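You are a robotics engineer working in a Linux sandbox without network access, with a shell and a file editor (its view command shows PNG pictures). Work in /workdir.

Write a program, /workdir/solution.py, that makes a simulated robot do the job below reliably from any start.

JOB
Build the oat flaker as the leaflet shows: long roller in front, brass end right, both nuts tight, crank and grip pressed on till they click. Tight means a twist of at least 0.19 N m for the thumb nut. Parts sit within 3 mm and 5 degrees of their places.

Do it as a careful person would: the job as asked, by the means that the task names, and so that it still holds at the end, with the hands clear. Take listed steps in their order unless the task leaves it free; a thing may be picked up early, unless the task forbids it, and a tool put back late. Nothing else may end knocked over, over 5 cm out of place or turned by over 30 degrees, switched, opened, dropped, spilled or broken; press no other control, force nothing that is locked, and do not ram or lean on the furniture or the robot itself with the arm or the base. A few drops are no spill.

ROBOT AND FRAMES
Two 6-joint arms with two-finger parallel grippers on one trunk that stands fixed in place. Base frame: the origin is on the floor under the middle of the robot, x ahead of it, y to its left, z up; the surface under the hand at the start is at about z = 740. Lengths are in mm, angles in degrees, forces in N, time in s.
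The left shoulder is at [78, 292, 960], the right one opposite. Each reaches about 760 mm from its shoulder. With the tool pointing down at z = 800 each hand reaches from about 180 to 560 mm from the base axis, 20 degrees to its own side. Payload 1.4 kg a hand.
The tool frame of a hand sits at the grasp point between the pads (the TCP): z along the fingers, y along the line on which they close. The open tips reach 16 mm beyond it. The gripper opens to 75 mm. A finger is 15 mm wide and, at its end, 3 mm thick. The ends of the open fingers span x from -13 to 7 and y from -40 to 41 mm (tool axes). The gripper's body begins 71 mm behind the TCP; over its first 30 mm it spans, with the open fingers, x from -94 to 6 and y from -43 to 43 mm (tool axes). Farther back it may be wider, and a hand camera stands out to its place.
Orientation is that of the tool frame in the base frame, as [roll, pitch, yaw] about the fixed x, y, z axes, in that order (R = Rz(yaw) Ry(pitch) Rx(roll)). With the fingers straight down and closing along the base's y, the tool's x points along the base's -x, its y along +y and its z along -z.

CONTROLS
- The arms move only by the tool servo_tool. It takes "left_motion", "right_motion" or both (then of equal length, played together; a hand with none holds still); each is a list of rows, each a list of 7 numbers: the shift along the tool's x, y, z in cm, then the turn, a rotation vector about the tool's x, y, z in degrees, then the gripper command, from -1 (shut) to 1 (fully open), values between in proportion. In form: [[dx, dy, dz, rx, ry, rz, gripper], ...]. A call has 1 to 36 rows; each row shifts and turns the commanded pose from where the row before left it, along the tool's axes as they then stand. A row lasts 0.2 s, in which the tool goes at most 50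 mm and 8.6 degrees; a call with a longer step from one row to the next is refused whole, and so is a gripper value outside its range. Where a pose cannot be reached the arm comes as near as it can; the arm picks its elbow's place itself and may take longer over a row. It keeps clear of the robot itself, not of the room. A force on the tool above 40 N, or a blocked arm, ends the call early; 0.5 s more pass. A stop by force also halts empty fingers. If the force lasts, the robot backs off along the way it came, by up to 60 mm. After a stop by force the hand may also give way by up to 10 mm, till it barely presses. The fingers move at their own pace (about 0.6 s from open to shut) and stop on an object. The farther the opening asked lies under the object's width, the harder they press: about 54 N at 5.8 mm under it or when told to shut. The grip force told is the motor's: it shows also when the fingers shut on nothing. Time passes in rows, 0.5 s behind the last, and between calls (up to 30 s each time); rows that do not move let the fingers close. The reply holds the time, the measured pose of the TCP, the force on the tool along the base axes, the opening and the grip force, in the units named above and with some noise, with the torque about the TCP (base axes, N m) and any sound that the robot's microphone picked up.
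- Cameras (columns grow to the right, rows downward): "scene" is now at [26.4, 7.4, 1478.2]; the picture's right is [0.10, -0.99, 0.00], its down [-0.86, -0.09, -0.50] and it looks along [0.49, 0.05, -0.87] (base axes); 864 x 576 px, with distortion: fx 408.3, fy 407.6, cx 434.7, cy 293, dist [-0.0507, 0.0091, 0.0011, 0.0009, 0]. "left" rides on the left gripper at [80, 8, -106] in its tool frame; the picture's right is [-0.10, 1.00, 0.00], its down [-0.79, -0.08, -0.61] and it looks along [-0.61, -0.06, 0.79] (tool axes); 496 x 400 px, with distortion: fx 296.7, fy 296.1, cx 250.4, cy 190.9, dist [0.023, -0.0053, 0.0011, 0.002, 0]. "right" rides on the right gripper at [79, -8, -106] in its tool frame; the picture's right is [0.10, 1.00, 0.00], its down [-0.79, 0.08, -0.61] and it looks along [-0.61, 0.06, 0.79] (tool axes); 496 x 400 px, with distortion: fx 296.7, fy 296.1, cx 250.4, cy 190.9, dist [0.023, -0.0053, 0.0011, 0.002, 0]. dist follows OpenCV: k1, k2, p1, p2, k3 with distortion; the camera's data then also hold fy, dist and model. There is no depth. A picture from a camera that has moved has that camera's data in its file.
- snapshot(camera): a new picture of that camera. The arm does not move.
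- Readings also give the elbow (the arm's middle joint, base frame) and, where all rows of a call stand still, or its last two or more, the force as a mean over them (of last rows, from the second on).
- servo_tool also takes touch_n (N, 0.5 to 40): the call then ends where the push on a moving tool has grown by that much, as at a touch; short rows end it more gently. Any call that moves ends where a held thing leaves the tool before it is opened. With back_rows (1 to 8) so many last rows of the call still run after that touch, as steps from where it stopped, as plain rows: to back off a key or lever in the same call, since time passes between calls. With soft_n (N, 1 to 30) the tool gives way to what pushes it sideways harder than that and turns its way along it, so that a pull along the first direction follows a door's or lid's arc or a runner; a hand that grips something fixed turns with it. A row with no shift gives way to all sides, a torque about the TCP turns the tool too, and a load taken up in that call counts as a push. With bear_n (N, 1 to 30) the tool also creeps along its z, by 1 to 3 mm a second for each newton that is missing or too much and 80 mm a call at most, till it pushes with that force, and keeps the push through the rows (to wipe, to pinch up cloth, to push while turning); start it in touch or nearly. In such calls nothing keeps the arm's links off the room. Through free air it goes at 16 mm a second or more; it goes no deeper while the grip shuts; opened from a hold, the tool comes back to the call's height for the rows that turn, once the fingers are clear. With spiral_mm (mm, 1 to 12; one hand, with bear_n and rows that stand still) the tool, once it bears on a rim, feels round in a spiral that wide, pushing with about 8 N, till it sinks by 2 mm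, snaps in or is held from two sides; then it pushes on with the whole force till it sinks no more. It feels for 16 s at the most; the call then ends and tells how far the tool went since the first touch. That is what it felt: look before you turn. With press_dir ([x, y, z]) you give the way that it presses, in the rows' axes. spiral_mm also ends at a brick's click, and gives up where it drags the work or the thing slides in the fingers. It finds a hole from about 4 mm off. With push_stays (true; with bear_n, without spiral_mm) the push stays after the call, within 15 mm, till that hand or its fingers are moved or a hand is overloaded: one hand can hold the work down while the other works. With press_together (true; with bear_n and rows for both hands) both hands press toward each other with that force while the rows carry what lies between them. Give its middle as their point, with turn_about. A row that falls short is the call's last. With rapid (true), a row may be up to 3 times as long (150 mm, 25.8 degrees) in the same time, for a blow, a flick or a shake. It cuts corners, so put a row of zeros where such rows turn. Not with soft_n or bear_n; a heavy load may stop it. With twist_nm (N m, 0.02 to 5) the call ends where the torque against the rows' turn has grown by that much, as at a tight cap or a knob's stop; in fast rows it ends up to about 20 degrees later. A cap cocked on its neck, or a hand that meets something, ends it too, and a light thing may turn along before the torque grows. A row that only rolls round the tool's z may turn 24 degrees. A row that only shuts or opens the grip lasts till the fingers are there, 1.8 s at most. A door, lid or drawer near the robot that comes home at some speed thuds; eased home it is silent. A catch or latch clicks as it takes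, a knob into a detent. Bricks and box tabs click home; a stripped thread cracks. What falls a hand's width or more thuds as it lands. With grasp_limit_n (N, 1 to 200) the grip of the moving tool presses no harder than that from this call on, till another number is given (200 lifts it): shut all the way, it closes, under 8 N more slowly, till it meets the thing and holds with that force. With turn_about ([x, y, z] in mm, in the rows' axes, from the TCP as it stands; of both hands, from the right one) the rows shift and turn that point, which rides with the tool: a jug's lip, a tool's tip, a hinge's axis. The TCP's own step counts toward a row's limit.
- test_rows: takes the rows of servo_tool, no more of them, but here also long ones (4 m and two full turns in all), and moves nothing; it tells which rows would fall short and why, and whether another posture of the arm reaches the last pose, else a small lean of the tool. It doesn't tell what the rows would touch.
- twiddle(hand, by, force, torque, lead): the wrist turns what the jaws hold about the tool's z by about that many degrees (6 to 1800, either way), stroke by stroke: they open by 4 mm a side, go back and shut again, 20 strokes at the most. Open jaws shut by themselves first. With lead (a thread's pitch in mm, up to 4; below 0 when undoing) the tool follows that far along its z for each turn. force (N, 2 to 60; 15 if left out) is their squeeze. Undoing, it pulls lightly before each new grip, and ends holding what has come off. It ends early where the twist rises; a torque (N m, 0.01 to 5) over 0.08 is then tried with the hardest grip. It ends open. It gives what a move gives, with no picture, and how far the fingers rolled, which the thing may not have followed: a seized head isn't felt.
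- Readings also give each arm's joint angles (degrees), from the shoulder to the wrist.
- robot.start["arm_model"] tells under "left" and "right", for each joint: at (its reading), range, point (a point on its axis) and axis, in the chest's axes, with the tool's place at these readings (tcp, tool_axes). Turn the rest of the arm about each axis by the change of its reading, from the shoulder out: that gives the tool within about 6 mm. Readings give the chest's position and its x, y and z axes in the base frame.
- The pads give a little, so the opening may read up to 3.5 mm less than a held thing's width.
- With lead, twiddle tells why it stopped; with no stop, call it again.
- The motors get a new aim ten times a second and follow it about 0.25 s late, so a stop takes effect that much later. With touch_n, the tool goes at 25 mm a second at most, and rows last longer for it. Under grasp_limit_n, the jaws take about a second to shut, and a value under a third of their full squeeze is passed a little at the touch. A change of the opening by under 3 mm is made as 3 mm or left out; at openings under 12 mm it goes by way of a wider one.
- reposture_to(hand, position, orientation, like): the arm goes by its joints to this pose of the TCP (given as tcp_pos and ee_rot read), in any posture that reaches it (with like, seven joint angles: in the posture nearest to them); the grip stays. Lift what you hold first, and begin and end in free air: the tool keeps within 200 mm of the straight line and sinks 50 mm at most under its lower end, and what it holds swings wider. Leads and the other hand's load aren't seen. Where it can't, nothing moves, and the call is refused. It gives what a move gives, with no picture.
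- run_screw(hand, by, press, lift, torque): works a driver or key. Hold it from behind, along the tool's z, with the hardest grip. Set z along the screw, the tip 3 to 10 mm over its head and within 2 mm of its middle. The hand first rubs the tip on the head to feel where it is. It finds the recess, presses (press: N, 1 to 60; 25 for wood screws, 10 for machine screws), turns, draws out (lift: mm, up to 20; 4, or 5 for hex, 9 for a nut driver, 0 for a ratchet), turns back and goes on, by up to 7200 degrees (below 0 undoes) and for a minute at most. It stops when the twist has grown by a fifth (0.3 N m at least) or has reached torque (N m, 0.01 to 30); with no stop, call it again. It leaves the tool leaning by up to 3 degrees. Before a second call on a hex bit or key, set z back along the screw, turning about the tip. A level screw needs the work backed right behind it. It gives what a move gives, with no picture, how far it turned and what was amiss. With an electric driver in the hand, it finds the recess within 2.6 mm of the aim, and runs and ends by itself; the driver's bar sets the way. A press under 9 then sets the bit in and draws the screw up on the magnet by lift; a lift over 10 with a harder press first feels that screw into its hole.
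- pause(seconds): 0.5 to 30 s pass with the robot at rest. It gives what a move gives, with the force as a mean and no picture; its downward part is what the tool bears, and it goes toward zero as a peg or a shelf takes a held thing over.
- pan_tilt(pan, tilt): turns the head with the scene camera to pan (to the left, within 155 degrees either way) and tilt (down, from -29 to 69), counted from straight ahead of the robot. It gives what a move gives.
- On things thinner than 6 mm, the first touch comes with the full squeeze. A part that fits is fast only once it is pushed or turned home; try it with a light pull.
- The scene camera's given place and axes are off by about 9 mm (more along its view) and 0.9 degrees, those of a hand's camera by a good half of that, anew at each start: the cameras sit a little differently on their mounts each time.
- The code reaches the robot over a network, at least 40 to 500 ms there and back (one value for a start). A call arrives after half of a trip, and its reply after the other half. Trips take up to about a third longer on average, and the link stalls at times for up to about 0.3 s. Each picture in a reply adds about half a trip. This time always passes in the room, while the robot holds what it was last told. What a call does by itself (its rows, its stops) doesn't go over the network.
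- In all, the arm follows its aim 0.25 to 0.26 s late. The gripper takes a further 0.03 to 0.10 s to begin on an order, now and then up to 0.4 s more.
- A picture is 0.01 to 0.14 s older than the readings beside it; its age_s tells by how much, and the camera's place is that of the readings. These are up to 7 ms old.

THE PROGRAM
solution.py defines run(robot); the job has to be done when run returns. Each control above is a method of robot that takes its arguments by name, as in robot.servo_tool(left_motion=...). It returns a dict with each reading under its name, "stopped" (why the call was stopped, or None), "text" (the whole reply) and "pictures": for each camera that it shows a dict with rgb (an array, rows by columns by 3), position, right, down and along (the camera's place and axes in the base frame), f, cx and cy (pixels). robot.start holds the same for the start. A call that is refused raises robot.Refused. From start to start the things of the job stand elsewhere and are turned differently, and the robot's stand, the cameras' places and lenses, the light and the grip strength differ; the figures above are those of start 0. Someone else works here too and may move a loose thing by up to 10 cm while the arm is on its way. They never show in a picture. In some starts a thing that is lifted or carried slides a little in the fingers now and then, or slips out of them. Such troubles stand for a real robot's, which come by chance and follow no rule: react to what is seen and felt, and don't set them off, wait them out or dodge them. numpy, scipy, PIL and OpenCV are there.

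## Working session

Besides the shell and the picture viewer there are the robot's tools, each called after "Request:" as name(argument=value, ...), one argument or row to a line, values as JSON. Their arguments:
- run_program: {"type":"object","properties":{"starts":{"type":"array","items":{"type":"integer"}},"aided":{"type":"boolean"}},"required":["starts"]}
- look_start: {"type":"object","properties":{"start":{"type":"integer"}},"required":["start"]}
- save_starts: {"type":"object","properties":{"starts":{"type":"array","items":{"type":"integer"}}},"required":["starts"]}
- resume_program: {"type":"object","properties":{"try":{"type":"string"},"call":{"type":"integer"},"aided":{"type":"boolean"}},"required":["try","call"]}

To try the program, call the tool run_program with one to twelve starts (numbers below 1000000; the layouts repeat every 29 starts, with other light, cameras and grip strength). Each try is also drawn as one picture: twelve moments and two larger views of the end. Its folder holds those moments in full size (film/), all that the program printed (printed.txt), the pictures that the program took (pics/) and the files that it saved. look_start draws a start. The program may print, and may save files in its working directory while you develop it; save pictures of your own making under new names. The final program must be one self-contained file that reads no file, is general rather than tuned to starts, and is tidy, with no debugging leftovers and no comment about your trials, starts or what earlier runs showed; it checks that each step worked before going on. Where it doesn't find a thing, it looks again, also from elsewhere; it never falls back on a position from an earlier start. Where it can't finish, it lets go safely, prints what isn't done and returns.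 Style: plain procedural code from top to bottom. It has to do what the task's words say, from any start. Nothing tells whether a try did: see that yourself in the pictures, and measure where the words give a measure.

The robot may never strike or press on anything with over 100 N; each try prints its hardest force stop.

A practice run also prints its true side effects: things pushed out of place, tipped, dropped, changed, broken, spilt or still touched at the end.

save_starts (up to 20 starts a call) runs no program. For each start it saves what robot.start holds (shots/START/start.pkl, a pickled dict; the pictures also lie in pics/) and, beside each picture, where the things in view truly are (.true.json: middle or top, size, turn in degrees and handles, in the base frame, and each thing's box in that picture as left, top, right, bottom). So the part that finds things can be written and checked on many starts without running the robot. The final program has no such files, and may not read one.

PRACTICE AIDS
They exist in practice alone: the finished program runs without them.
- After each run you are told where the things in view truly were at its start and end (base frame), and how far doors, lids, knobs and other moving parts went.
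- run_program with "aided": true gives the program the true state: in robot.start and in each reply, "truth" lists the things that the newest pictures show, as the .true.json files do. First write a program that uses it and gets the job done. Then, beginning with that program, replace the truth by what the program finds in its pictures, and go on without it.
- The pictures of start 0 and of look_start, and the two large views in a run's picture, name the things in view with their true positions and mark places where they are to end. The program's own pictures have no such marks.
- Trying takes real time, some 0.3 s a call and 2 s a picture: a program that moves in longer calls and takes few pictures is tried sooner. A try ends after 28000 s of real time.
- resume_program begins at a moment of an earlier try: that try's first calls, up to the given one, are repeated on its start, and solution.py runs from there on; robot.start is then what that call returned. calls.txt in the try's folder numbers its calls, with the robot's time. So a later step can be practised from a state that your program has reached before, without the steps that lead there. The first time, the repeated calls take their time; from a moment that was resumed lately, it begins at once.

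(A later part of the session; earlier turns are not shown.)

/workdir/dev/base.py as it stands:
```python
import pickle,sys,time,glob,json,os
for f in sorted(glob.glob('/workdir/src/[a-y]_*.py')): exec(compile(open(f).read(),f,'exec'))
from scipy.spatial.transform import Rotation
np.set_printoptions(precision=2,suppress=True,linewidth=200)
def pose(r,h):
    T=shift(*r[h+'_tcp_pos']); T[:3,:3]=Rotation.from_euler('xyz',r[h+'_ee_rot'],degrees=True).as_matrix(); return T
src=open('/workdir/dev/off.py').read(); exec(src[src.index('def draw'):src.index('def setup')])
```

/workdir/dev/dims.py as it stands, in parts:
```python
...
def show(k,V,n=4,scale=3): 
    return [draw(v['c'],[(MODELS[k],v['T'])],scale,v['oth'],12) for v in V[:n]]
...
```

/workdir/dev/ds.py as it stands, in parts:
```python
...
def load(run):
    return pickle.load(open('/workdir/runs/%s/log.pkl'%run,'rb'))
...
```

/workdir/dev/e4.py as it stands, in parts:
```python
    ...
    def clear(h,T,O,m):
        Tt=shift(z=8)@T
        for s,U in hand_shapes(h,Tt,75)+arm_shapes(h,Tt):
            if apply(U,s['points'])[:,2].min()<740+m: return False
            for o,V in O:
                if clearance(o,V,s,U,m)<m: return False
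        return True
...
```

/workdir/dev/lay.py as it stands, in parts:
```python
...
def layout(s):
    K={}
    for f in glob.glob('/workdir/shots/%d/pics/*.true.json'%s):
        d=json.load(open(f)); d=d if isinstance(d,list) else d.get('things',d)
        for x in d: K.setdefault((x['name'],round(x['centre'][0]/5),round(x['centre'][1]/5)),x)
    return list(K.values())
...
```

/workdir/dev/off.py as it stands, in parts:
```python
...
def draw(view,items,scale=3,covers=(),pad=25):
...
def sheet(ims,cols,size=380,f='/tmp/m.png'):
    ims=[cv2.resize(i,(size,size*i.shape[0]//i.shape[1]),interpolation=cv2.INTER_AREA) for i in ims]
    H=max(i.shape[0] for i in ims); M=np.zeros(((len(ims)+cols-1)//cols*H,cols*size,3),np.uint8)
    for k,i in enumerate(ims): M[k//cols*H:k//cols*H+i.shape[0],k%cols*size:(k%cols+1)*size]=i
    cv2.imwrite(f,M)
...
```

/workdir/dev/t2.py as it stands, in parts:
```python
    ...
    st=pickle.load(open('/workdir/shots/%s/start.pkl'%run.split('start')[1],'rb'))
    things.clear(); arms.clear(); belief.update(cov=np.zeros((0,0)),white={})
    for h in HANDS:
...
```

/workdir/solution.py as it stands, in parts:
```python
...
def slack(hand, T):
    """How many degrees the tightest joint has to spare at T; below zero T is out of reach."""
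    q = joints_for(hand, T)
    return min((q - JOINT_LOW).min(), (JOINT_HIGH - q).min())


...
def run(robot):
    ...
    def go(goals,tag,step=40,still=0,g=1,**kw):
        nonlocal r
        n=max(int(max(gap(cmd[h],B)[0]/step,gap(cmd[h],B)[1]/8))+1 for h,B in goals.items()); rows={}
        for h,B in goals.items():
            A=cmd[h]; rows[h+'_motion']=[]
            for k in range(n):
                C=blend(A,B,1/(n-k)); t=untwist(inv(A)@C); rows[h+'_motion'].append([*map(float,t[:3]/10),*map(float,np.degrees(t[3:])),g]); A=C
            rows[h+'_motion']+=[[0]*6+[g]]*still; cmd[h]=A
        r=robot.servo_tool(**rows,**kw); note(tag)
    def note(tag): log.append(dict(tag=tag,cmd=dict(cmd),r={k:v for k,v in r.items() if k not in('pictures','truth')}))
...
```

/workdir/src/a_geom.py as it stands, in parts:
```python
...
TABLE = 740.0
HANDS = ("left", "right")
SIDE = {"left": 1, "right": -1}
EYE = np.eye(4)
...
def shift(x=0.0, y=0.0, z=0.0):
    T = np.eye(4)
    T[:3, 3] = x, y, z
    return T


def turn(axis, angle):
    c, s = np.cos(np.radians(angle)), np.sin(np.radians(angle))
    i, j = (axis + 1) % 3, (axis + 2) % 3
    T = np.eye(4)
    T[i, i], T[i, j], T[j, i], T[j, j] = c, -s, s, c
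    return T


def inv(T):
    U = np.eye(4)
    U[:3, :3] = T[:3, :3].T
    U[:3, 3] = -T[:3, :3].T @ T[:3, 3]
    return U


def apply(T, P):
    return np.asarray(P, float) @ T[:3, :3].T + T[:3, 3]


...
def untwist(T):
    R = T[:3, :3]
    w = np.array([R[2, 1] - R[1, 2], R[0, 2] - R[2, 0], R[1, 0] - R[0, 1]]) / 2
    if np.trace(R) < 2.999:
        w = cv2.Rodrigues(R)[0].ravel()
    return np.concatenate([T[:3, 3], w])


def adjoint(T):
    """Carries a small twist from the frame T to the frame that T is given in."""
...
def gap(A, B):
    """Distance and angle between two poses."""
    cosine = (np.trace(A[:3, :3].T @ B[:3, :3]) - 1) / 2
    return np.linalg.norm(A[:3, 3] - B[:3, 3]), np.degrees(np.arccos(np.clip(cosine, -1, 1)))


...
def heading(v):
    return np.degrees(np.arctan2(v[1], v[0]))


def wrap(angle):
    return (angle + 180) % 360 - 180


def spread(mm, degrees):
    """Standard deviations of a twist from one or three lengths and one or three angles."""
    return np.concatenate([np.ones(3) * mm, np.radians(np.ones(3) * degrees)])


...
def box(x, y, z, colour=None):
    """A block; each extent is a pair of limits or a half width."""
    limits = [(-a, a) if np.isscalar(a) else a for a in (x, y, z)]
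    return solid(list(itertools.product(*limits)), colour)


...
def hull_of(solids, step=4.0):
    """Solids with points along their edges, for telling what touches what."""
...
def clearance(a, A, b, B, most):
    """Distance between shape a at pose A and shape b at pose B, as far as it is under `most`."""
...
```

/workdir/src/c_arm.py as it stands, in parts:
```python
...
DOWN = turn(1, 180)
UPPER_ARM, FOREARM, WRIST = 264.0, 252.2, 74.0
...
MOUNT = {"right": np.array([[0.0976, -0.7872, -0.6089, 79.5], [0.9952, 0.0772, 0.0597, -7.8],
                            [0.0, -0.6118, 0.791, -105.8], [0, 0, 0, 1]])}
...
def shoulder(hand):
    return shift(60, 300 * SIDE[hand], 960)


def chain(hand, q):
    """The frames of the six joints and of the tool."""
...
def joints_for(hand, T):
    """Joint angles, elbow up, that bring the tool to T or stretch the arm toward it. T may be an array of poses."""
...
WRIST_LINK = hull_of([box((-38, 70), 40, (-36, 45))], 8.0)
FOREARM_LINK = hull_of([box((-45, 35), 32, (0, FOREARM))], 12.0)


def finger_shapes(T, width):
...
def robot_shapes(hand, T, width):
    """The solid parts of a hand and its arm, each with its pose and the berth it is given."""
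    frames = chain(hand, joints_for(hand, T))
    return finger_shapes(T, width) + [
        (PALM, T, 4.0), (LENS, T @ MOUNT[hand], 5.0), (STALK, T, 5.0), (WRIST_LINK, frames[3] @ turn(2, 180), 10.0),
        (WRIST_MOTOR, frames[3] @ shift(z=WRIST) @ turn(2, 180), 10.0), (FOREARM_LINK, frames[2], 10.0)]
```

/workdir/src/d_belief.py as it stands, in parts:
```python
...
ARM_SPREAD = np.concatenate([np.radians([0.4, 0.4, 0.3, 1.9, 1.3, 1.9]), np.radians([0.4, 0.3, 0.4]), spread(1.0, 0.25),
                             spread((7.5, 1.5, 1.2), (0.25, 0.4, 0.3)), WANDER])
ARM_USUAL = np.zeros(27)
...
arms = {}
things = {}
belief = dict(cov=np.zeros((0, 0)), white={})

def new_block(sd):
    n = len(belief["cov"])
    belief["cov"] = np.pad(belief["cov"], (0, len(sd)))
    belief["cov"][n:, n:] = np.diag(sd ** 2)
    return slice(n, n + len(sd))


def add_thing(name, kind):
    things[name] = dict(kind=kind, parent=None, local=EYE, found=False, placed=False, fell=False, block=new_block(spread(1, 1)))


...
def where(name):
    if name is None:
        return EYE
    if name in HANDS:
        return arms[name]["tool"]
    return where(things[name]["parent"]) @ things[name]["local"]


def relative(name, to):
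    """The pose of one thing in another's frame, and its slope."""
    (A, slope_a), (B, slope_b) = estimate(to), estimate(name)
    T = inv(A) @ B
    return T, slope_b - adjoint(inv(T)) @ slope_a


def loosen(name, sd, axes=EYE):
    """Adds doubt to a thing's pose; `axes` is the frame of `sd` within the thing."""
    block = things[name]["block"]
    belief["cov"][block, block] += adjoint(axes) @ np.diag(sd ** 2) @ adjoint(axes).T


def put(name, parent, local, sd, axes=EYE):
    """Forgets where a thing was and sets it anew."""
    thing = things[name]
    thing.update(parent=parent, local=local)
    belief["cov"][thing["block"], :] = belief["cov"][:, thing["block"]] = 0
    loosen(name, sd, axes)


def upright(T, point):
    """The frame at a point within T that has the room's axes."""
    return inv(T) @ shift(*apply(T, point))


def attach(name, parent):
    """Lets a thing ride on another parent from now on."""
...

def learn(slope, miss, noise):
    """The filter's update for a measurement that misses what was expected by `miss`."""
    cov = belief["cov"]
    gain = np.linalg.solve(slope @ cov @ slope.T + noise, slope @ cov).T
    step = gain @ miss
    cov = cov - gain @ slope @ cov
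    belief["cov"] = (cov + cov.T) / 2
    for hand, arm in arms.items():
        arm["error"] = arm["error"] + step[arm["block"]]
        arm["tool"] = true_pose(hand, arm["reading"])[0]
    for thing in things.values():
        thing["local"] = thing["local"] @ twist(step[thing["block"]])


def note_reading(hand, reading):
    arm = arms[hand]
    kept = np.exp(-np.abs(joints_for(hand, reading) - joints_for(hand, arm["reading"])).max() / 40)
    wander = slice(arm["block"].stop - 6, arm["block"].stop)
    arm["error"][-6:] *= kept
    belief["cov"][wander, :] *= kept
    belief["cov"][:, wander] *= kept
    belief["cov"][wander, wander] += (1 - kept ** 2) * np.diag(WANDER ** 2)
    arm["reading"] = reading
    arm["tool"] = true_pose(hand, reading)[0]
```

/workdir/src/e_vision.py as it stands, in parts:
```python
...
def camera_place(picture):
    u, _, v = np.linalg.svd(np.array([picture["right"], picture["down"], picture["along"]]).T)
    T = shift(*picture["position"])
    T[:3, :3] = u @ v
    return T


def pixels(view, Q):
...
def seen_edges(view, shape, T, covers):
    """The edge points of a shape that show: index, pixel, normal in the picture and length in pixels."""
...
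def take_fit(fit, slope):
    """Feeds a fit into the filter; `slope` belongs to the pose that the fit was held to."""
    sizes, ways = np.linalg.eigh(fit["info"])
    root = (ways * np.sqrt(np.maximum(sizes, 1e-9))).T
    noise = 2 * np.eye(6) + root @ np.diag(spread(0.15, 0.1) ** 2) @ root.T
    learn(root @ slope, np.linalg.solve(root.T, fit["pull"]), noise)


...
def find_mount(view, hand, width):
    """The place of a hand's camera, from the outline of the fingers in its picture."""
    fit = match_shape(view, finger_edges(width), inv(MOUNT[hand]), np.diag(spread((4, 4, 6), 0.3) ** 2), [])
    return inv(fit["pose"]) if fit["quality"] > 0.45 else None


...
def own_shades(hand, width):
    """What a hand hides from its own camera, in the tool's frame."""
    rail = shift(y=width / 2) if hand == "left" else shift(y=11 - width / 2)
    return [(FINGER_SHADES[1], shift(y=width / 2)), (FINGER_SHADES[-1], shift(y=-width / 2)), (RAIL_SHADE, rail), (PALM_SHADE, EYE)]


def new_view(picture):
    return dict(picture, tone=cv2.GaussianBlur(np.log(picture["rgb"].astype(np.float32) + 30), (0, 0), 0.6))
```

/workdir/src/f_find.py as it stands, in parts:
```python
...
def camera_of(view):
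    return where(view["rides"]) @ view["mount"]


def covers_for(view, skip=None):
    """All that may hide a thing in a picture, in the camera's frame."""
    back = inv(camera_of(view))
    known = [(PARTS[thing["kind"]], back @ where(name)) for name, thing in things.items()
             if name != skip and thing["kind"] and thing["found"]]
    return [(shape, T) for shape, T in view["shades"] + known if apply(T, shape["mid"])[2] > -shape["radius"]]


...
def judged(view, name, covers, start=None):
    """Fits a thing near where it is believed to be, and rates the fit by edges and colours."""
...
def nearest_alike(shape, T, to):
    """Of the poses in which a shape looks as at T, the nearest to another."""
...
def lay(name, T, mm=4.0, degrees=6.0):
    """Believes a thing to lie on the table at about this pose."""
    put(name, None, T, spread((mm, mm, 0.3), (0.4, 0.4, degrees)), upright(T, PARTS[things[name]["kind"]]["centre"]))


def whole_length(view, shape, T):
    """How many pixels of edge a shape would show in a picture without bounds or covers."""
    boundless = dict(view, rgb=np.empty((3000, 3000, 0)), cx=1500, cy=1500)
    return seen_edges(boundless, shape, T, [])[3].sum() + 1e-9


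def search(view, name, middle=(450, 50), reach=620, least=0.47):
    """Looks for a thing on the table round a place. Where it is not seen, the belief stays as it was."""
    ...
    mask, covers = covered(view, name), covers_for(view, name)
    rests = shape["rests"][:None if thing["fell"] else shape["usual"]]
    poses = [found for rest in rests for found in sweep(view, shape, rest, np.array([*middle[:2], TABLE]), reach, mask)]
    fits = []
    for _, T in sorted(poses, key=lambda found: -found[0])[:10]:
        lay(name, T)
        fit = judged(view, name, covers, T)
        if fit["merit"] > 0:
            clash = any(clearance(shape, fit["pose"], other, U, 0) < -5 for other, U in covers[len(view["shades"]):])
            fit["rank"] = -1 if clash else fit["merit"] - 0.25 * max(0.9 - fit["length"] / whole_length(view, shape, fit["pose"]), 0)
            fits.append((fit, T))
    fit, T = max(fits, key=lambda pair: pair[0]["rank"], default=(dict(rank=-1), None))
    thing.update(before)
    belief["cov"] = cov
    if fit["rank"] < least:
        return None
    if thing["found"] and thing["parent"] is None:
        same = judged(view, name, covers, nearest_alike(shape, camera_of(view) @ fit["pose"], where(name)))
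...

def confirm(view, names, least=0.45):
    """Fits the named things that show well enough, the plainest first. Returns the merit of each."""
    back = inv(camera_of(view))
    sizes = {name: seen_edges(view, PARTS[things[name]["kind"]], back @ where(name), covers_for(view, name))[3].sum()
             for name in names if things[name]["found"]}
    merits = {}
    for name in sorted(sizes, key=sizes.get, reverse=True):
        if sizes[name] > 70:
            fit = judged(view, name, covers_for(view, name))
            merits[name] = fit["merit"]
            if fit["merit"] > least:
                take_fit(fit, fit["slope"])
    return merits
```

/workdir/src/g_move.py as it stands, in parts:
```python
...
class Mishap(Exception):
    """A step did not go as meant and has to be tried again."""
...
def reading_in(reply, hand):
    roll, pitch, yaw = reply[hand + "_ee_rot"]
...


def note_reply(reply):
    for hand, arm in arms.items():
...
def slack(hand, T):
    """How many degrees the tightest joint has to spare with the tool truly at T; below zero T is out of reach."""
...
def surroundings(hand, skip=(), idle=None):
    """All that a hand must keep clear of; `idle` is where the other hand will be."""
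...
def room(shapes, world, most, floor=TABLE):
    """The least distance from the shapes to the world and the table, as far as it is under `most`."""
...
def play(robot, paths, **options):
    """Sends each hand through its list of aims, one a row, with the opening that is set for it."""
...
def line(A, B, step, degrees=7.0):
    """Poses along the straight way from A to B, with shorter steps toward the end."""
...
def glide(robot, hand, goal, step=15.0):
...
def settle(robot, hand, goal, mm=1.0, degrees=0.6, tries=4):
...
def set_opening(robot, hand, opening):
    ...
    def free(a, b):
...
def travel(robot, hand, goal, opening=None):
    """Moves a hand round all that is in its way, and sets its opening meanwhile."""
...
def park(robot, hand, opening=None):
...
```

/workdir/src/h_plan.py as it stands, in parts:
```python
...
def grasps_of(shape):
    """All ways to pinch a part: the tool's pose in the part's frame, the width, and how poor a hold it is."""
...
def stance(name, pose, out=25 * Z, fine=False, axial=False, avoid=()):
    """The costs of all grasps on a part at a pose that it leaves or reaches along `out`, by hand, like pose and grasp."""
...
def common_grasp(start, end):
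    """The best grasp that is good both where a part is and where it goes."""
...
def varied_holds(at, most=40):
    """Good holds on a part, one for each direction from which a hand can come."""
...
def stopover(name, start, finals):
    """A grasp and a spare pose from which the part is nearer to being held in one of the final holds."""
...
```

```bash
cd /workdir && python3 - <<'EOF'
import re
p='src/d_belief.py'; s=open(p).read()
s=s.replace('''def learn(slope, miss, noise):''','''def regauge(name, T):
    """Takes T, in which a thing looks the same, for its pose."""
    thing, cov = things[name], belief["cov"]
    change = inv(where(name)) @ T
    cov[thing["block"], :] = adjoint(inv(change)) @ cov[thing["block"], :]
    cov[:, thing["block"]] = cov[:, thing["block"]] @ adjoint(inv(change)).T
    thing["local"] = thing["local"] @ change


def root_of(name):
    parent = things[name]["parent"]
    return root_of(parent) if parent in things else name


def learn(slope, miss, noise):''')
s=s.replace('''def note_reading(hand, reading):''','''def expect(name, local, sd, axes=EYE):
    """Learns that a thing has about this pose on its parent; `axes` is the frame of `sd` within the thing."""
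    T, slope = relative(name, things[name]["parent"])
    back = adjoint(inv(axes))
    learn(back @ slope, back @ untwist(inv(T) @ local), np.diag(sd ** 2))


def note_reading(hand, reading):''')
open(p,'w').write(s)

p='src/f_find.py'; s=open(p).read()
s=s.replace('''    known = [(PARTS[thing["kind"]], back @ where(name)) for name, thing in things.items()
             if name != skip and thing["kind"] and thing["found"]]
    return [(shape, T) for shape, T in view["shades"] + known if apply(T, shape["mid"])[2] > -shape["radius"]]
''','''    known = [(shape, back @ T) for shape, T in known_shapes(skip)]
    return [(shape, T) for shape, T in view["shades"] + known if apply(T, shape["mid"])[2] > -shape["radius"]]
''')
s=s.replace('''def covers_for(view, skip=None):''','''def known_shapes(skip):
    return [(PARTS[thing["kind"]], where(name)) for name, thing in things.items() if name != skip and thing["found"]]


def covers_for(view, skip=None):''')
s=s.replace('''            clash = any(clearance(shape, fit["pose"], other, U, 0) < -5 for other, U in covers[len(view["shades"]):])
''','''            pose = camera_of(view) @ fit["pose"]
            clash = (any(clearance(shape, pose, other, U, 0) < -5 for other, U in known_shapes(name))
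                     or any(gap(pose, U)[0] < 12 for kind, U in belief["phantoms"] if kind == thing["kind"]))
''')
s=s.replace('''    """Fits the named things that show well enough, the plainest first. Returns the merit of each."""
    back = inv(camera_of(view))
    sizes = {name: seen_edges(view, PARTS[things[name]["kind"]], back @ where(name), covers_for(view, name))[3].sum()
             for name in names if things[name]["found"]}
''','''    """Fits the named things that show well enough, the plainest first. Returns the merit of each."""
    sizes = {name: shown(view, name) for name in names if things[name]["found"]}
''')
s=s.replace('''def confirm(view, names''','''def shown(view, name):
    """How many pixels of a thing's edges ought to show in a picture."""
    return seen_edges(view, PARTS[things[name]["kind"]], inv(camera_of(view)) @ where(name), covers_for(view, name))[3].sum()


def track(view, name, mover, sd, axes, least=0.42):
    """Fits a thing after `mover`, which it is or rides on, may have shifted by about `sd` or, rarely, much more."""
    cov, covers, fits = belief["cov"], covers_for(view, name), []
    for scale in (1, 6):
        belief["cov"] = cov.copy()
        loosen(mover, sd * scale, axes)
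        fits.append((judged(view, name, covers), belief["cov"]))
    fit, belief["cov"] = fits[int(fits[1][0]["merit"] > max(fits[0][0]["merit"] + 0.05, least))]
    if fit["merit"] > least:
        take_fit(fit, fit["slope"])
    return fit["merit"] > least


def confirm(view, names''')
open(p,'w').write(s)
p='src/d_belief.py'; s=open(p).read()
s=s.replace('belief = dict(cov=np.zeros((0, 0)), white={})','belief = dict(cov=np.zeros((0, 0)), white={}, phantoms=[])')
open(p,'w').write(s)
p='src/c_arm.py'; s=open(p).read()
s=s.replace('''FOREARM_LINK = hull_of([box((-45, 35), 32, (0, FOREARM))], 12.0)
''','''FOREARM_LINK = hull_of([box((-45, 35), 32, (0, FOREARM))], 12.0)
UPPER_LINK = hull_of([box(45, 45, (-40, UPPER_ARM + 40))], 30.0)
''')
open(p,'w').write(s)
EOF
sed -i 's/belief.update(cov=np.zeros((0,0)),white={})/belief.update(cov=np.zeros((0,0)),white={},phantoms=[])/' dev/t2.py
cat > src/i_look.py <<'EOF'


# ------------------------------------------------------------------ looking

STOCK = dict(base=1, deck=1, box=1, lid=1, leaflet=1, hopper=1, long=1, short=1, rack=1, cheek=2, crank=1, keeper=2, grip=1, nut=2,
             bearing=4)
FIXTURES = ("leaflet", "rack")
LOOKOUTS = [(x, y, TABLE) for x in (330, 560) for y in (-380, -130, 120, 340, 540)]


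def begin(robot):
    arms.clear()
    things.clear()
    belief.update(cov=np.zeros((0, 0)), white={}, phantoms=[], site=shift(400, 20, TABLE) @ turn(2, -90))
    for hand in HANDS:
        reading, picture = reading_in(robot.start, hand), robot.start["pictures"][hand]
        arms[hand] = dict(error=ARM_USUAL.copy(), block=new_block(ARM_SPREAD), reading=reading, aim=reading, opening=75.0, holds=None,
                          span=0.0, busy=False, given=inv(reading) @ camera_place(picture),
                          mount=find_mount(new_view(picture), hand, robot.start[hand + "_grip_width"]))
    note_reply(robot.start)
    add_thing("scene", None)
    for kind, count in STOCK.items():
        for k in range(count):
            add_thing(kind if count == 1 else "%s %d" % (kind, k + 1), kind)


def look(robot, camera):
    view = new_view(robot.snapshot(camera=camera)["pictures"][camera])
    view.update(rides=camera, mount=EYE, shades=[])
    if camera in HANDS:
        arm = arms[camera]
        note_reading(camera, camera_place(view) @ inv(arm["given"]))
        if arm["mount"] is None and arm["width"] > 70:
            arm["mount"] = find_mount(view, camera, arm["width"])
        view["mount"] = MOUNT[camera] if arm["mount"] is None else arm["mount"]
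        view["shades"] = [(shape, inv(view["mount"]) @ T) for shape, T in own_shades(camera, max(arm["width"], arm["span"]))]
    for hand in set(HANDS) - {camera}:
        T = where(hand)
        links = robot_shapes(hand, T, arms[hand]["width"]) + [(UPPER_LINK, chain(hand, joints_for(hand, T))[1], 0)]
        view["shades"] += [(shape, inv(camera_of(view)) @ U) for shape, U, _ in links]
    return view


def nearest_hand(point):
    return "left" if point[1] > 0 else "right"


def look_at(robot, hand, point, far, aside=0):
    """Takes a picture of a place with a hand's camera, from this far and, if it can, this much from the side."""
    world = surroundings(hand)
    for more, swing, tilt in itertools.product((0, 50, 110), (aside, 0), (0, 18, -15, 35, 50)):
        T = turn(2, heading(point - shoulder(hand)[:3, 3]) + swing) @ turn(1, -tilt) @ DOWN
        T[:3, 3] = point - apply(T @ MOUNT[hand], (0, 0, far + more))
        if slack(hand, T) > 4 and room(robot_shapes(hand, T, 75), world, 35) >= 35:
            travel(robot, hand, T, 75)
            return look(robot, hand)
    raise Mishap("no place to look from")


def middle_of(name):
    return apply(where(name), PARTS[things[name]["kind"]]["mid"])


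def loose_things():
    return [name for name, thing in things.items() if thing["found"] and thing["parent"] is None]


def near(point, reach):
    """The known things round a place that are not in a hand."""
    return [name for name, thing in things.items() if thing["found"] and thing["parent"] not in HANDS and name != "leaflet"
            and np.linalg.norm(middle_of(name) - point) < reach + PARTS[thing["kind"]]["radius"] / 2]


def missing():
    return [name for name, thing in things.items() if thing["kind"] and not thing["found"]]


def hunt(robot):
    """Looks from close by, all over the table, for the parts that the head camera does not show."""
    for aside in (0, 40, -40):
        spots = [np.array(spot) for spot in LOOKOUTS]
        last_seen = [middle_of(name) for name in missing() if things[name]["fell"]]
        for spot in [np.array([*point[:2], TABLE]) for point in last_seen] + spots:
            if not set(missing()) - set(FIXTURES):
                return
            hand = nearest_hand(spot)
            park(robot, OTHER[hand])
            try:
                view = look_at(robot, hand, spot, 300, aside)
            except Mishap:
                continue
            confirm(view, near(spot, 160))
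            for name in missing():
                if name != "leaflet":
                    search(view, name, spot, 200, 0.52)


def survey(robot):
    """Finds all things with the head camera, and ties both hands' cameras to it by way of the base."""
    note_reply(robot.pan_tilt(pan=5, tilt=60))
    for hand in HANDS:
        park(robot, hand, 75)
    put("scene", None, camera_place(robot.snapshot(camera="scene")["pictures"]["scene"]), spread((9, 9, 12), 1.0))
    view = look(robot, "scene")
    for name in missing():
        search(view, name, least=0.35 if name == "base" else 0.47)
    if not things["base"]["found"]:
        hunt(robot)
    for hand in HANDS:
        for aside in (0, 30 * SIDE[hand]):
            point = apply(where("base"), (0, 0, 30))
            view = look_at(robot, hand, point, 320, aside)
            search(view, "base", point, 70, 0.35)
            confirm(view, set(near(point, 170)) - {"base"})
        park(robot, hand)
    hunt(robot)
    belief["bench"] = ConvexHull([middle_of(name)[:2] for name in loose_things()]).equations


def refresh(robot):
    """Checks with the head camera that the loose things are still where they were, and finds those that are not."""
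    for hand in HANDS:
        park(robot, hand)
    view, gone = look(robot, "scene"), []
    for name in loose_things():
        shape = PARTS[things[name]["kind"]]
        if name != "base" and name not in FIXTURES and shown(view, name) > 0.6 * whole_length(view, shape, inv(camera_of(view)) @ where(name)):
            if judged(view, name, covers_for(view, name))["merit"] < 0.4:
                gone.append(name)
    for name in gone:
        search(view, name, middle_of(name), 135)
    for name in missing():
        if name not in FIXTURES and not search(view, name, middle_of(name), 135):
            search(view, name)
    hunt(robot)
EOF
cat > src/j_handle.py <<'EOF'


# ------------------------------------------------------------------ handling parts

IN_HAND = spread((0.4, 0.1, 0.4), (0.15, 0.7, 0.15))
ON_TABLE = spread((0.5, 0.5, 0.05), (0.03, 0.03, 0.3))


def track_loose(view, name):
    """Fits a thing, or the plainest part of it, that stands on the table and may have been nudged."""
    members = [other for other, thing in things.items() if thing["found"] and root_of(other) == name]
    plainest = max(members, key=lambda other: shown(view, other))
    seen = track(view, plainest, name, ON_TABLE, upright(where(name), PARTS[things[name]["kind"]]["centre"]))
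    merits = confirm(view, set(members) - {plainest})
    return seen or max(merits.values(), default=0) > 0.5


def track_held(view, name):
    return track(view, name, name, IN_HAND, inv(things[name]["local"]))


def check_place(robot, hand, name):
    """Looks at a part that is about to be taken. If it has gone, finds it and starts the step anew."""
    view, root = look(robot, hand), root_of(name)
    confirm(view, [other for other in near(middle_of(name), 110) if root_of(other) != root])
    if not track_loose(view, root) and shown(view, name) > 70:
        point = middle_of(name)
        if not search(view, name, point, 130):
            view = look_at(robot, hand, point, 300)
            if not search(view, name, point, 150):
                belief["phantoms"].append((things[name]["kind"], where(name)))
                things[name]["found"] = False
        raise Mishap("the %s was not where it had been seen" % name)


def take(robot, name, hold, out):
    """Grasps a part and draws it out of its place."""
    hand, shape = hold["hand"], PARTS[things[name]["kind"]]
    arm, grasp, width = arms[hand], grasps_of(shape)["pose"][hold["g"]], grasps_of(shape)["width"][hold["g"]]
    regauge(name, nearest_alike(shape, where(name), hold["pose"]))
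    if not arms[OTHER[hand]]["busy"]:
        park(robot, OTHER[hand])
    travel(robot, hand, shift(*hold["way"]) @ where(name) @ grasp, hold["opening"])
    for share in (0.55, 0.0):
        check_place(robot, hand, name)
        T = where(name) @ grasp
        if slack(hand, T) < -2 or room(robot_shapes(hand, T, hold["opening"]), surroundings(hand), 0, TABLE - 1) < -0.5:
            raise Mishap("the %s has to be taken another way" % name)
        if gap(where(hand), shift(*hold["way"]) @ T)[0] > 6 and share:
            glide(robot, hand, shift(*hold["way"]) @ T)
        glide(robot, hand, shift(*hold["way"] * share) @ T, 10)
    settle(robot, hand, T, 0.8, 0.8)
    set_opening(robot, hand, 0)
    if not width - 4.5 < arm["width"] < width + 2.5 or arm["width"] < 0.3:
        set_opening(robot, hand, hold["opening"])
        glide(robot, hand, shift(*hold["way"]) @ T)
        loosen(name, 8 * ON_TABLE, upright(where(name), shape["centre"]))
        raise Mishap("the fingers missed the %s" % name)
    attach(name, hand)
    loosen(name, spread((0.5, 3, 0.5), (3, 1.0, 3)), inv(things[name]["local"]))
    expect(name, inv(grasp), spread((30, 0.25, 30), (0.6, 45, 0.6)), inv(things[name]["local"]))
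    arm.update(holds=name, span=width)
    glide(robot, hand, shift(*out) @ where(hand), 8)
    track_held(look(robot, hand), name)


def let_go(robot, name, hold, parent):
    """Opens the hand where it is and draws it back."""
    hand = hold["hand"]
    attach(name, parent)
    arms[hand].update(holds=None, span=0.0)
    set_opening(robot, hand, hold["opening"])
    glide(robot, hand, shift(*hold["way"]) @ where(hand), 10)


def ease(robot, hand, lag, way):
    """Takes the push along a way out of a hand's aim; `lag` is how the aim stood to the reading while the hand was free."""
    arm = arms[hand]
    push = (arm["aim"][:3, 3] - arm["reading"][:3, 3] - lag) @ way
    if push > 1:
        play(robot, {hand: line(arm["aim"], shift(*-way * (push - 0.5)) @ arm["aim"], 4)})


def lag_of(hand):
    return arms[hand]["aim"][:3, 3] - arms[hand]["reading"][:3, 3]


def set_down(robot, name, hold):
    """Puts the part that a hand holds on the table."""
    hand, shape = hold["hand"], PARTS[things[name]["kind"]]

    def tool(height):
        return shift(z=height) @ hold["pose"] @ inv(things[name]["local"])

    travel(robot, hand, tool(25))
    view = look(robot, hand)
    track_held(view, name)
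    confirm(view, near(hold["pose"][:3, 3], 130))
    glide(robot, hand, tool(6))
    settle(robot, hand, tool(6), 1.5, 1.0)
    lag = lag_of(hand)
    glide(robot, hand, tool(-6), 3)
    ease(robot, hand, lag, -Z)
    offset = apply(where(name), shape["centre"]) - apply(hold["pose"], shape["centre"])
    let_go(robot, name, hold, None)
    lay(name, shift(*offset[:2]) @ hold["pose"], 2.0, 3.0)
    things[name]["fell"] = abs(hold["pose"][2, :3] @ shape["rests"][0][2, :3]) < 0.99 or things[name]["fell"]
    check_place(robot, hand, name)


def way_out(name):
    """How a part is first lifted."""
    return Z * (45 if things[name]["kind"] in ("long", "short") else 25)


def move_aside(robot, name, finals=()):
    """Puts a part down elsewhere; with final holds given, so that it comes nearer to being held in one of them."""
    start = stance(name, where(name), way_out(name))
    holds = stopover(name, start, finals)
    if not holds:
        raise Mishap("the %s cannot be reached" % name)
    take(robot, name, holds[0], start["out"])
    set_down(robot, name, holds[1])


def fetch(robot, names, pose, out, **wishes):
    """Takes one of the named parts so that it can be brought to a pose. Returns its name and the hold at that pose."""
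    names = sorted(names, key=lambda name: np.linalg.norm(middle_of(name) - pose[:3, 3]))
    for _ in range(4):
        for name in names:
            start, end = stance(name, where(name), way_out(name)), stance(name, pose, out, **wishes)
            holds = common_grasp(start, end)
            if holds:
                take(robot, name, holds[0], start["out"])
                return name, holds[1]
        finals = varied_holds(stance(names[0], pose, out, **wishes))
        if not finals:
            raise Mishap("the place of the %s cannot be reached" % names[0])
        move_aside(robot, names[0], finals)
    raise Mishap("the %s cannot be held as needed" % names[0])


# ------------------------------------------------------------------ fitting parts together

def seat_for(name, hold, host, seat, out):
    """A seat as the hand has to meet it, given that the part may be held in another of its like poses."""
    return dict(name=name, hand=hold["hand"], host=host, local=seat @ PARTS[things[name]["kind"]]["alike"][hold["v"]], out=out)


def tool_over(fit, height):
    return where(fit["host"]) @ shift(*fit["out"] * height) @ fit["local"] @ inv(things[fit["name"]]["local"])


def height_of(fit):
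    return (apply(inv(where(fit["host"])), where(fit["name"])[:3, 3]) - fit["local"][:3, 3]) @ fit["out"]


def inward(fit):
    return -where(fit["host"])[:3, :3] @ fit["out"]


def inspect(robot, fit):
    view = look(robot, fit["hand"])
    held = track_held(view, fit["name"])
    return track_loose(view, "base") and held


def push(robot, fit, height, step=2.5):
    """Aims the part straight on, to this height over its seat."""
    arm = arms[fit["hand"]]
    ahead = (arm["aim"][:3, 3] - arm["reading"][:3, 3] - fit["lag"]) @ inward(fit)
    play(robot, {fit["hand"]: line(arm["aim"], shift(*inward(fit) * (height_of(fit) - height - ahead)) @ arm["aim"], step)})


def wiggle(robot, fit, gate):
    """Circles with a part that bears on a rim until it sinks."""
    arm, way = arms[fit["hand"]], inward(fit)
    centre, first = arm["aim"], np.cross(way, X if abs(way[0]) < 0.7 else Y)
    first /= np.linalg.norm(first)
    for radius in (2.5, 3.5, 4.5, 5.5):
        angles = np.arange(9) * np.pi / 4
        play(robot, {fit["hand"]: [shift(*radius * (np.cos(a) * first + np.sin(a) * np.cross(way, first))) @ centre for a in angles] + [centre]})
        if height_of(fit) < gate - 2.2:
            return True
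    return False


def pass_gate(robot, fit, gate):
    """Lines the part up just outside a place where it has to enter something, and leads it in."""
    hand = fit["hand"]
    for attempt in range(5):
        glide(robot, hand, tool_over(fit, gate + 4), 8)
        for _ in range(3):
            settle(robot, hand, tool_over(fit, gate + 3), 0.8, 0.5, 2)
            inspect(robot, fit)
            if gap(where(hand), tool_over(fit, gate + 3))[0] < 1.5:
                break
        settle(robot, hand, tool_over(fit, gate + 2), 0.4, 0.4, 5)
        fit["lag"] = lag_of(hand)
        push(robot, fit, gate - 6)
        if height_of(fit) < gate - 2.2 or wiggle(robot, fit, gate):
            return
        ease(robot, hand, fit["lag"], inward(fit))
    raise Mishap("the %s would not go in" % fit["name"])


def slide_to(robot, fit, height):
    """Leads a part on along what guides it. Returns whether it got there."""
    for _ in range(8):
        before = height_of(fit)
        if before < height + 1.2:
            return True
        goal = max(height, before - 30)
        ease(robot, fit["hand"], fit["lag"], inward(fit))
        glide(robot, fit["hand"], tool_over(fit, goal), 5)
        if height_of(fit) > goal + 1.2:
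            push(robot, fit, max(height, height_of(fit) - 8) - 3)
            if height_of(fit) > before - 1.5 and height_of(fit) > height + 1.2 and not wiggle(robot, fit, height_of(fit)):
                return False
    return False


def insert(robot, fit, gates):
    """Brings a held part through the gates to its seat."""
    travel(robot, fit["hand"], tool_over(fit, gates[0] + 22))
    inspect(robot, fit)
    for gate, after in zip(gates, [*[gate + 5 for gate in gates[1:]], 0]):
        pass_gate(robot, fit, gate)
        if not slide_to(robot, fit, after) and height_of(fit) > after + 2.2:
            raise Mishap("the %s jammed" % fit["name"])
    push(robot, fit, -5)
    ease(robot, fit["hand"], fit["lag"], inward(fit))


def check_seated(robot, fit, seat):
    """Makes sure by a picture that a part that was let go sits in its seat."""
    name = fit["name"]
    put(name, fit["host"], seat, spread(0.4, 0.5))
    view = look(robot, fit["hand"])
    things[name]["found"] = False
    track_loose(view, "base")
    things[name]["found"] = True
    seen = track(view, name, name, spread(0.5, 0.7), upright(where(name), PARTS[things[name]["kind"]]["centre"]))
    distance, angle = gap(things[name]["local"], seat)
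    if not seen or distance > 2.5 or angle > 4:
        raise Mishap("the %s does not sit in its place" % name)
    expect(name, seat, spread(0.3, 0.4))
    things[name]["placed"] = True
EOF
cat > src/k_job.py <<'EOF'


# ------------------------------------------------------------------ the steps of the leaflet

def spare(kind):
    return [name for name, thing in things.items() if thing["kind"] == kind and thing["found"] and not thing["placed"]]


def seated_at(kind, pose):
    """The part of a kind that has been placed at a pose on the base."""
    placed = [name for name, thing in things.items() if thing["kind"] == kind and thing["placed"]]
    return min(placed, key=lambda name: gap(where(name), where("base") @ pose)[0])


def place_base(robot):
    """Makes room in front of the robot and sets the base there, front forward, where both hands can work on it."""
    site = belief["site"]
    turned = abs(wrap(heading(where("base")[:3, 0]) - heading(site[:3, 0]))) > 120
    for name in loose_things():
        shape = PARTS[things[name]["kind"]]
        if name != "base" and name not in FIXTURES and min(clearance(PARTS["base"], site @ turn(2, yaw), shape, where(name), 22)
                                                           for yaw in (range(0, 180, 30) if turned else [0])) < 22:
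            move_aside(robot, name)
    if gap(where("base"), site)[0] > 12 or gap(where("base"), site)[1] > 5:
        name, hold = fetch(robot, ["base"], site, 25 * Z)
        set_down(robot, name, hold)
    things["base"]["placed"] = True


def mount(robot, kind, host, seat, gates, out=Z, **wishes):
    """Fetches a part and sets it into its seat on the host."""
    name, hold = fetch(robot, spare(kind), where(host) @ seat, where(host)[:3, :3] @ out * (gates[0] + 22), fine=True, **wishes)
    fit = seat_for(name, hold, host, seat, out)
    insert(robot, fit, gates)
    let_go(robot, name, hold, host)
    check_seated(robot, fit, seat)


def mount_bearing(robot, side, back):
    mount(robot, "bearing", seated_at("cheek", shift(45 * side)), shift(0, 18.6 * back, 75), [30])


def screw_nut(robot, side):
    seat = shift(45 * side, 0, 137.1)
    name, hold = fetch(robot, spare("nut"), where("base") @ seat, 35 * Z, fine=True, axial=True)
    fit = seat_for(name, hold, "base", seat, Z)
    travel(robot, fit["hand"], tool_over(fit, 30))
    inspect(robot, fit)
    let_go(robot, name, hold, "base")
    check_seated(robot, fit, seat)


STEPS = ([("base", place_base)]
         + [("cheek", mount, "cheek", "base", shift(45 * side, 0, 12.7), [137, 6]) for side in BOTH]
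         + [("bearing", mount_bearing, side, back) for back in (1, -1) for side in BOTH]
         + [("short roller", mount, "short", "base", shift(0, 18.6, 99.3), [36, 22]),
            ("long roller", mount, "long", "base", shift(0, -18.6, 99.3), [36, 22])]
         + [("keeper", mount, "keeper", "base", shift(45 * side, 0, 104.4), [32, 13.3]) for side in BOTH]
         + [("deck", mount, "deck", "base", shift(0, 0, 129.4), [20.6])]
         + [("nut", screw_nut, side) for side in BOTH]
         + [("hopper", mount, "hopper", "deck", shift(z=1.2), [6.5]),
            ("lid", mount, "lid", "hopper", shift(z=80.5), [7.5])])


def run(robot):
    begin(robot)
    survey(robot)
    for label, step, *details in STEPS:
        refresh(robot)
        step(robot, *details)
    for hand in HANDS:
        park(robot, hand)
EOF
cat > dev/fake.py <<'EOF'
# offline dry run of the planning: kinematic robot, no pictures
exec(open('/workdir/dev/base.py').read())
sys.path.insert(0,'/workdir/dev'); from lay import layout
KIND={'flaker base':'base','flaker cheek':'cheek','bearing keeper':'keeper','bronze bearing':'bearing','short roller':'short','long roller':'long','flaker deck':'deck','flaker hopper':'hopper','flaker hopper lid':'lid','flake box':'box','thumb nut':'nut'}
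if __name__=='__main__':
    names={}
    for s in range(29):
        for x in layout(s): names.setdefault((x['name'],tuple(x['size']),x['tilt'],tuple(x['foot_top_z'])),[]).append(s)
    for k,v in sorted(names.items()): print(k,len(v))
EOF
export OMP_NUM_THREADS=1 OPENBLAS_NUM_THREADS=1; python3 dev/fake.py
```

```text
('bearing keeper', (18.0, 110.0, 25.0), 0, (740.0, 765.0)) 57
('bronze bearing', (25.0, 22.0, 30.0), 0, (740.0, 770.0)) 115
('crank arm', (82.0, 22.0, 28.0), 90, (737.0, 762.0)) 1
('flake box', (70.0, 118.0, 45.0), 0, (740.0, 785.0)) 29
('flaker base', (180.0, 140.0, 150.0), 0, (740.0, 890.0)) 29
('flaker cheek', (18.0, 110.0, 105.0), 0, (740.0, 845.0)) 57
('flaker deck', (120.0, 110.0, 8.0), 0, (740.0, 748.0)) 29
('flaker hopper', (96.0, 86.0, 88.0), 0, (740.0, 828.0)) 25
('flaker hopper lid', (100.0, 90.0, 34.0), 0, (740.0, 774.0)) 29
('long roller', (36.0, 36.0, 170.0), 90, (747.0, 789.0)) 29
('short roller', (36.0, 36.0, 144.0), 90, (747.0, 789.0)) 29
('thumb nut', (25.0, 25.0, 16.0), 0, (740.0, 756.0)) 35
```

```bash
cd /workdir && cat > dev/wrap.py <<'EOF'


# ================= dev wrapper (not part of the final program)
import pickle, time, traceback, base64, zlib, os
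np.set_printoptions(precision=1, suppress=True, linewidth=250)
DEV = dict(depth=0, calls=0, view=None, t=0.0, f=None, truth=None)
def log(*a):
    if DEV["f"] is None: DEV["f"] = open("log.txt", "w")
    print("%4d %5.0f %s%s" % (DEV["calls"], DEV["t"], " " * DEV["depth"], " ".join(map(str, a))), file=DEV["f"], flush=True)
def tw(T):
    d = untwist(T); return np.r_[d[:3], np.degrees(d[3:])]
def flush_view():
    v = DEV["view"]
    if v is None: return
    DEV["view"] = None
    try:
        back = inv(camera_of(v))
        rec = dict(call=v["call"], rides=v["rides"], mount=v["mount"], cam=camera_of(v), truth=v["truth"], lens={k: v[k] for k in ("f", "fy", "cx", "cy", "dist")},
                   things={n: (t["kind"], back @ where(n), t["parent"]) for n, t in things.items() if t["found"]},
                   width={h: arms[h]["width"] for h in HANDS}, tool={h: where(h) for h in HANDS}, reading={h: arms[h]["reading"] for h in HANDS})
        with open("looks.pkl", "ab") as f: pickle.dump(rec, f)
    except Exception: traceback.print_exc()
class Spy:
    def __init__(s, r): s.r = r; s.start = r.start; s.Refused = r.Refused
    def __getattr__(s, k):
        f = getattr(s.r, k)
        def g(**kw):
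            flush_view()
            out = f(**kw); DEV["calls"] += 1; DEV["t"] = out.get("time_s", DEV["t"]); DEV["truth"] = out.get("truth")
            if k not in ("snapshot", "servo_tool") or out.get("stopped") or "out of reach" in out["text"] or any(w in out["text"] for w in ("click", "thud", "crack", "sound")):
                log("CALL", k, {a: b for a, b in kw.items() if "motion" not in a}, "|", " ".join(l for l in out["text"].split("\n") if not l.startswith(("left_", "right_", "chest", "head", "time_s")))[:700])
            if k != "snapshot":
                with open("calls.pkl", "ab") as f2: pickle.dump((DEV["calls"], k, kw, {a: b for a, b in out.items() if a not in ("pictures", "truth")}, {h: arms[h]["aim"] for h in arms}), f2)
            return out
        return g
def short(a):
    if isinstance(a, Spy): return ""
    if isinstance(a, dict) and "rgb" in a: return ""
    if isinstance(a, dict) and "opening" in a: return "[%s g%d v%d open%.0f cost%.1f way%s]" % (a["hand"], a["g"], a["v"], a["opening"], a["cost"], np.round(a["way"]))
    if isinstance(a, dict) and "host" in a: return "<%s>" % a["name"]
    if isinstance(a, dict) and "merit" in a: return "q%.2f c%.2f m%.2f" % (a["quality"], a.get("colour", 0), a["merit"])
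    if isinstance(a, dict): return str({k: round(float(v), 2) for k, v in a.items()}) if all(np.isscalar(v) and not isinstance(v, str) for v in a.values()) else "{..}"
    if isinstance(a, np.ndarray): return str(np.round(a[:3, 3])) if a.shape == (4, 4) else str(np.round(a)) if a.size < 4 else ""
    if isinstance(a, (list, tuple, set)): return "(" + ",".join(short(x) for x in list(a)[:4]) + ")"
    return "%.1f" % a if isinstance(a, float) else str(a)
def fit_state(fit):
    T = inv(where(fit["host"]) @ fit["local"]) @ where(fit["name"]); R = fit["local"][:3, :3]; d = tw(T); a = arms[fit["hand"]]
    return "off %s rot %s lag %s F %s w %.1f" % (R @ d[:3], R @ d[3:], lag_of(fit["hand"]), a["force"], a["width"])
def trace(name, enter=True):
    f = globals().get(name)
    if f is None: return
    def g(*a, **kw):
        t0 = time.process_time(); args = " ".join(filter(None, map(short, a)))
        if enter: log(name, args); DEV["depth"] += 1
        try: out = f(*a, **kw)
        finally: DEV["depth"] -= enter
        dt = time.process_time() - t0
        fit = [x for x in a if isinstance(x, dict) and "host" in x and things[x["name"]]["parent"] in HANDS]
        if not enter or out is not None or fit: log(name, args if not enter else "", "->", short(out) if out is not None else "", fit_state(fit[0]) if fit else "", "(%.0fs)" % dt if dt > 2 else "")
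        return out
    globals()[name] = g
for _n in "survey refresh hunt take set_down move_aside fetch insert pass_gate slide_to let_go check_seated check_place wiggle".split() + EXTRA_TRACE: trace(_n)
for _n in "search travel push inspect common_grasp stopover set_opening".split() + EXTRA_LEAF: trace(_n, False)
_look, _track, _confirm = look, track, confirm
def look(robot, camera):
    v = _look(robot, camera); v["call"] = DEV["calls"]; v["truth"] = DEV["truth"]; DEV["view"] = v; return v
def track(view, name, mover, *a, **kw):
    b = inv(camera_of(view)) @ where(name); out = _track(view, name, mover, *a, **kw)
    log("track", name, out, " ".join(DEV.get("j", [])[-2:]), "moved", tw(inv(b) @ inv(camera_of(view)) @ where(name))); return out
_judged = judged
def judged(*a, **kw):
    f = _judged(*a, **kw); DEV["j"] = DEV.get("j", [])[-1:] + ["m%.2f/q%.2f/L%d/s%.0f" % (f["merit"], f["quality"], f["length"], f.get("strain", 0))]; return f
def confirm(view, names, *a, **kw):
    out = _confirm(view, names, *a, **kw)
    if out: log("confirm", " ".join("%s:%.2f" % (n.replace(" ", ""), m) for n, m in out.items()))
    return out
def save_state(tag):
    pickle.dump(dict(arms=arms, things=things, belief=belief, calls=DEV["calls"]), open("state_%s.pkl" % tag, "wb"))
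def load_state(robot):
    s = pickle.loads(zlib.decompress(base64.b85decode(STATE)))
    arms.update(s["arms"]); things.update(s["things"]); belief.update(s["belief"]); DEV["calls"] = s["calls"]
_run, _begin, _survey = run, begin, survey
def _marked(k, step):
    def g(robot, *a):
        if not FIRST <= k <= LAST: return
        log("==== STEP", k, STEPS[k][0]); t0 = time.time()
        try: step(robot, *a)
        except Mishap as e:
            log("MISHAP", e); print(k, "mishap", DEV["calls"], e); raise
        log("==== DONE", k, "%.0fs" % (time.time() - t0)); save_state("%02d" % (k + 1)); DEV["done"] = k
    return g
def run(robot):
    global begin, survey, STEPS
    robot = Spy(robot); t0 = time.time()
    if STATE: begin, survey = load_state, lambda robot: None
    else:
        def survey(robot): _survey(robot); save_state("00")
    ALL = [(s[0], _marked(k, s[1]), *s[2:]) for k, s in enumerate(STEPS)]
    names = STEPS
    class Part(list):
        def __iter__(s): return iter(ALL[FIRST:LAST + 1])
    STEPS = Part(names)
    try: (AFTER or _run)(robot)
    except Exception:
        log(traceback.format_exc()); print(traceback.format_exc()[-500:])
    flush_view(); save_state("end")
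    print("last step done", DEV.get("done"), "calls", DEV["calls"], "real %.0f cpu %.0f sim %.0f" % (time.time() - t0, time.process_time(), DEV["t"]))
EOF
cat > dev/build.py <<'EOF'
# build.py final | build.py dev [last] | build.py resume RUN FIRST [last] ; env AFTER=file defines AFTER(robot)
import sys,glob,os,pickle,zlib,base64
code=''.join(open(f).read() for f in sorted(glob.glob('/workdir/src/[a-y]_*.py')))
if sys.argv[1]!='final':
    state,first,last=None,0,99
    if sys.argv[1]=='resume':
        tag=sys.argv[3]; raw=open('/workdir/runs/%s/state_%s.pkl'%(sys.argv[2],tag if not tag.isdigit() else '%02d'%int(tag)),'rb').read(); state=base64.b85encode(zlib.compress(raw)); first=int(tag) if tag.isdigit() else 0
        print('resume at call',pickle.loads(raw)['calls']); last=int(sys.argv[4]) if len(sys.argv)>4 else 99
    elif len(sys.argv)>2: last=int(sys.argv[2])
    code+='\nSTATE=%r\nFIRST,LAST=%d,%d\nAFTER=None\nEXTRA_TRACE=%r\nEXTRA_LEAF=%r\n'%(state,first,last,open('/workdir/dev/trace.txt').readline().split(),open('/workdir/dev/trace.txt').readlines()[1].split())+open('/workdir/dev/wrap.py').read()
    if os.environ.get('AFTER'): code+=open(os.environ['AFTER']).read()
compile(code,'solution.py','exec'); open('/workdir/solution.py','w').write(code)
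EOF
printf 'look_at\nease\n' > dev/trace.txt
cat > dev/ov.py <<'EOF'
# ov.py RUN cols size call[:focus[:pad]] ... -> /tmp/m.png  (overlay of the belief after each look)
exec(open('/workdir/dev/base.py').read())
def records(f):
    out=[]
    with open(f,'rb') as h:
        while True:
            try: out.append(pickle.load(h))
            except Exception: return out
def picture_of(run,rec):
    f=glob.glob('/workdir/runs/%s/pics/*%03d_%s.png'%(run,rec['call'],rec['rides']))
    f=[x for x in f if int(os.path.basename(x).split('_')[0])==rec['call']][0]
    return new_view(dict(rec['lens'],rgb=cv2.imread(f)[:,:,::-1].copy()))
if __name__=='__main__':
    run=sys.argv[1]; R={r['call']:r for r in records('/workdir/runs/%s/looks.pkl'%run)}; ims=[]
    for a in sys.argv[4:]:
        a=a.split(':'); r=R[min(R,key=lambda c:abs(c-int(a[0])))]; v=picture_of(run,r); h=r['rides']
        cov=[(s,inv(r['mount'])@U) for s,U in own_shades(h,r['width'][h])] if h!='scene' else []
        items=[(PARTS[k],T) for n,(k,T,p) in r['things'].items()] if 'raw' not in a else []
        im=draw(v,items,3,cov,pad=None)
        if len(a)>1 and a[1] not in('','raw'):
            k,T,_=r['things'][a[1].replace('_',' ')]; c=pixels(v,apply(T,PARTS[k]['mid']))*3; half=int(a[2])*3 if len(a)>2 else 300
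            if h!='scene': c=np.array(im.shape[1::-1])-c
            im=cv2.copyMakeBorder(im,1500,1500,1500,1500,cv2.BORDER_CONSTANT)[int(c[1])+1500-half:int(c[1])+1500+half,int(c[0])+1500-half:int(c[0])+1500+half].copy()
        cv2.putText(im,str(r['call']),(5,im.shape[0]//14),0,im.shape[0]/450,(255,0,255),2); ims.append(im)
    sheet(ims,int(sys.argv[2]),int(sys.argv[3]))
EOF
python3 dev/build.py dev 2 && wc solution.py
```

```text
 1950 12168 93097 solution.py
```

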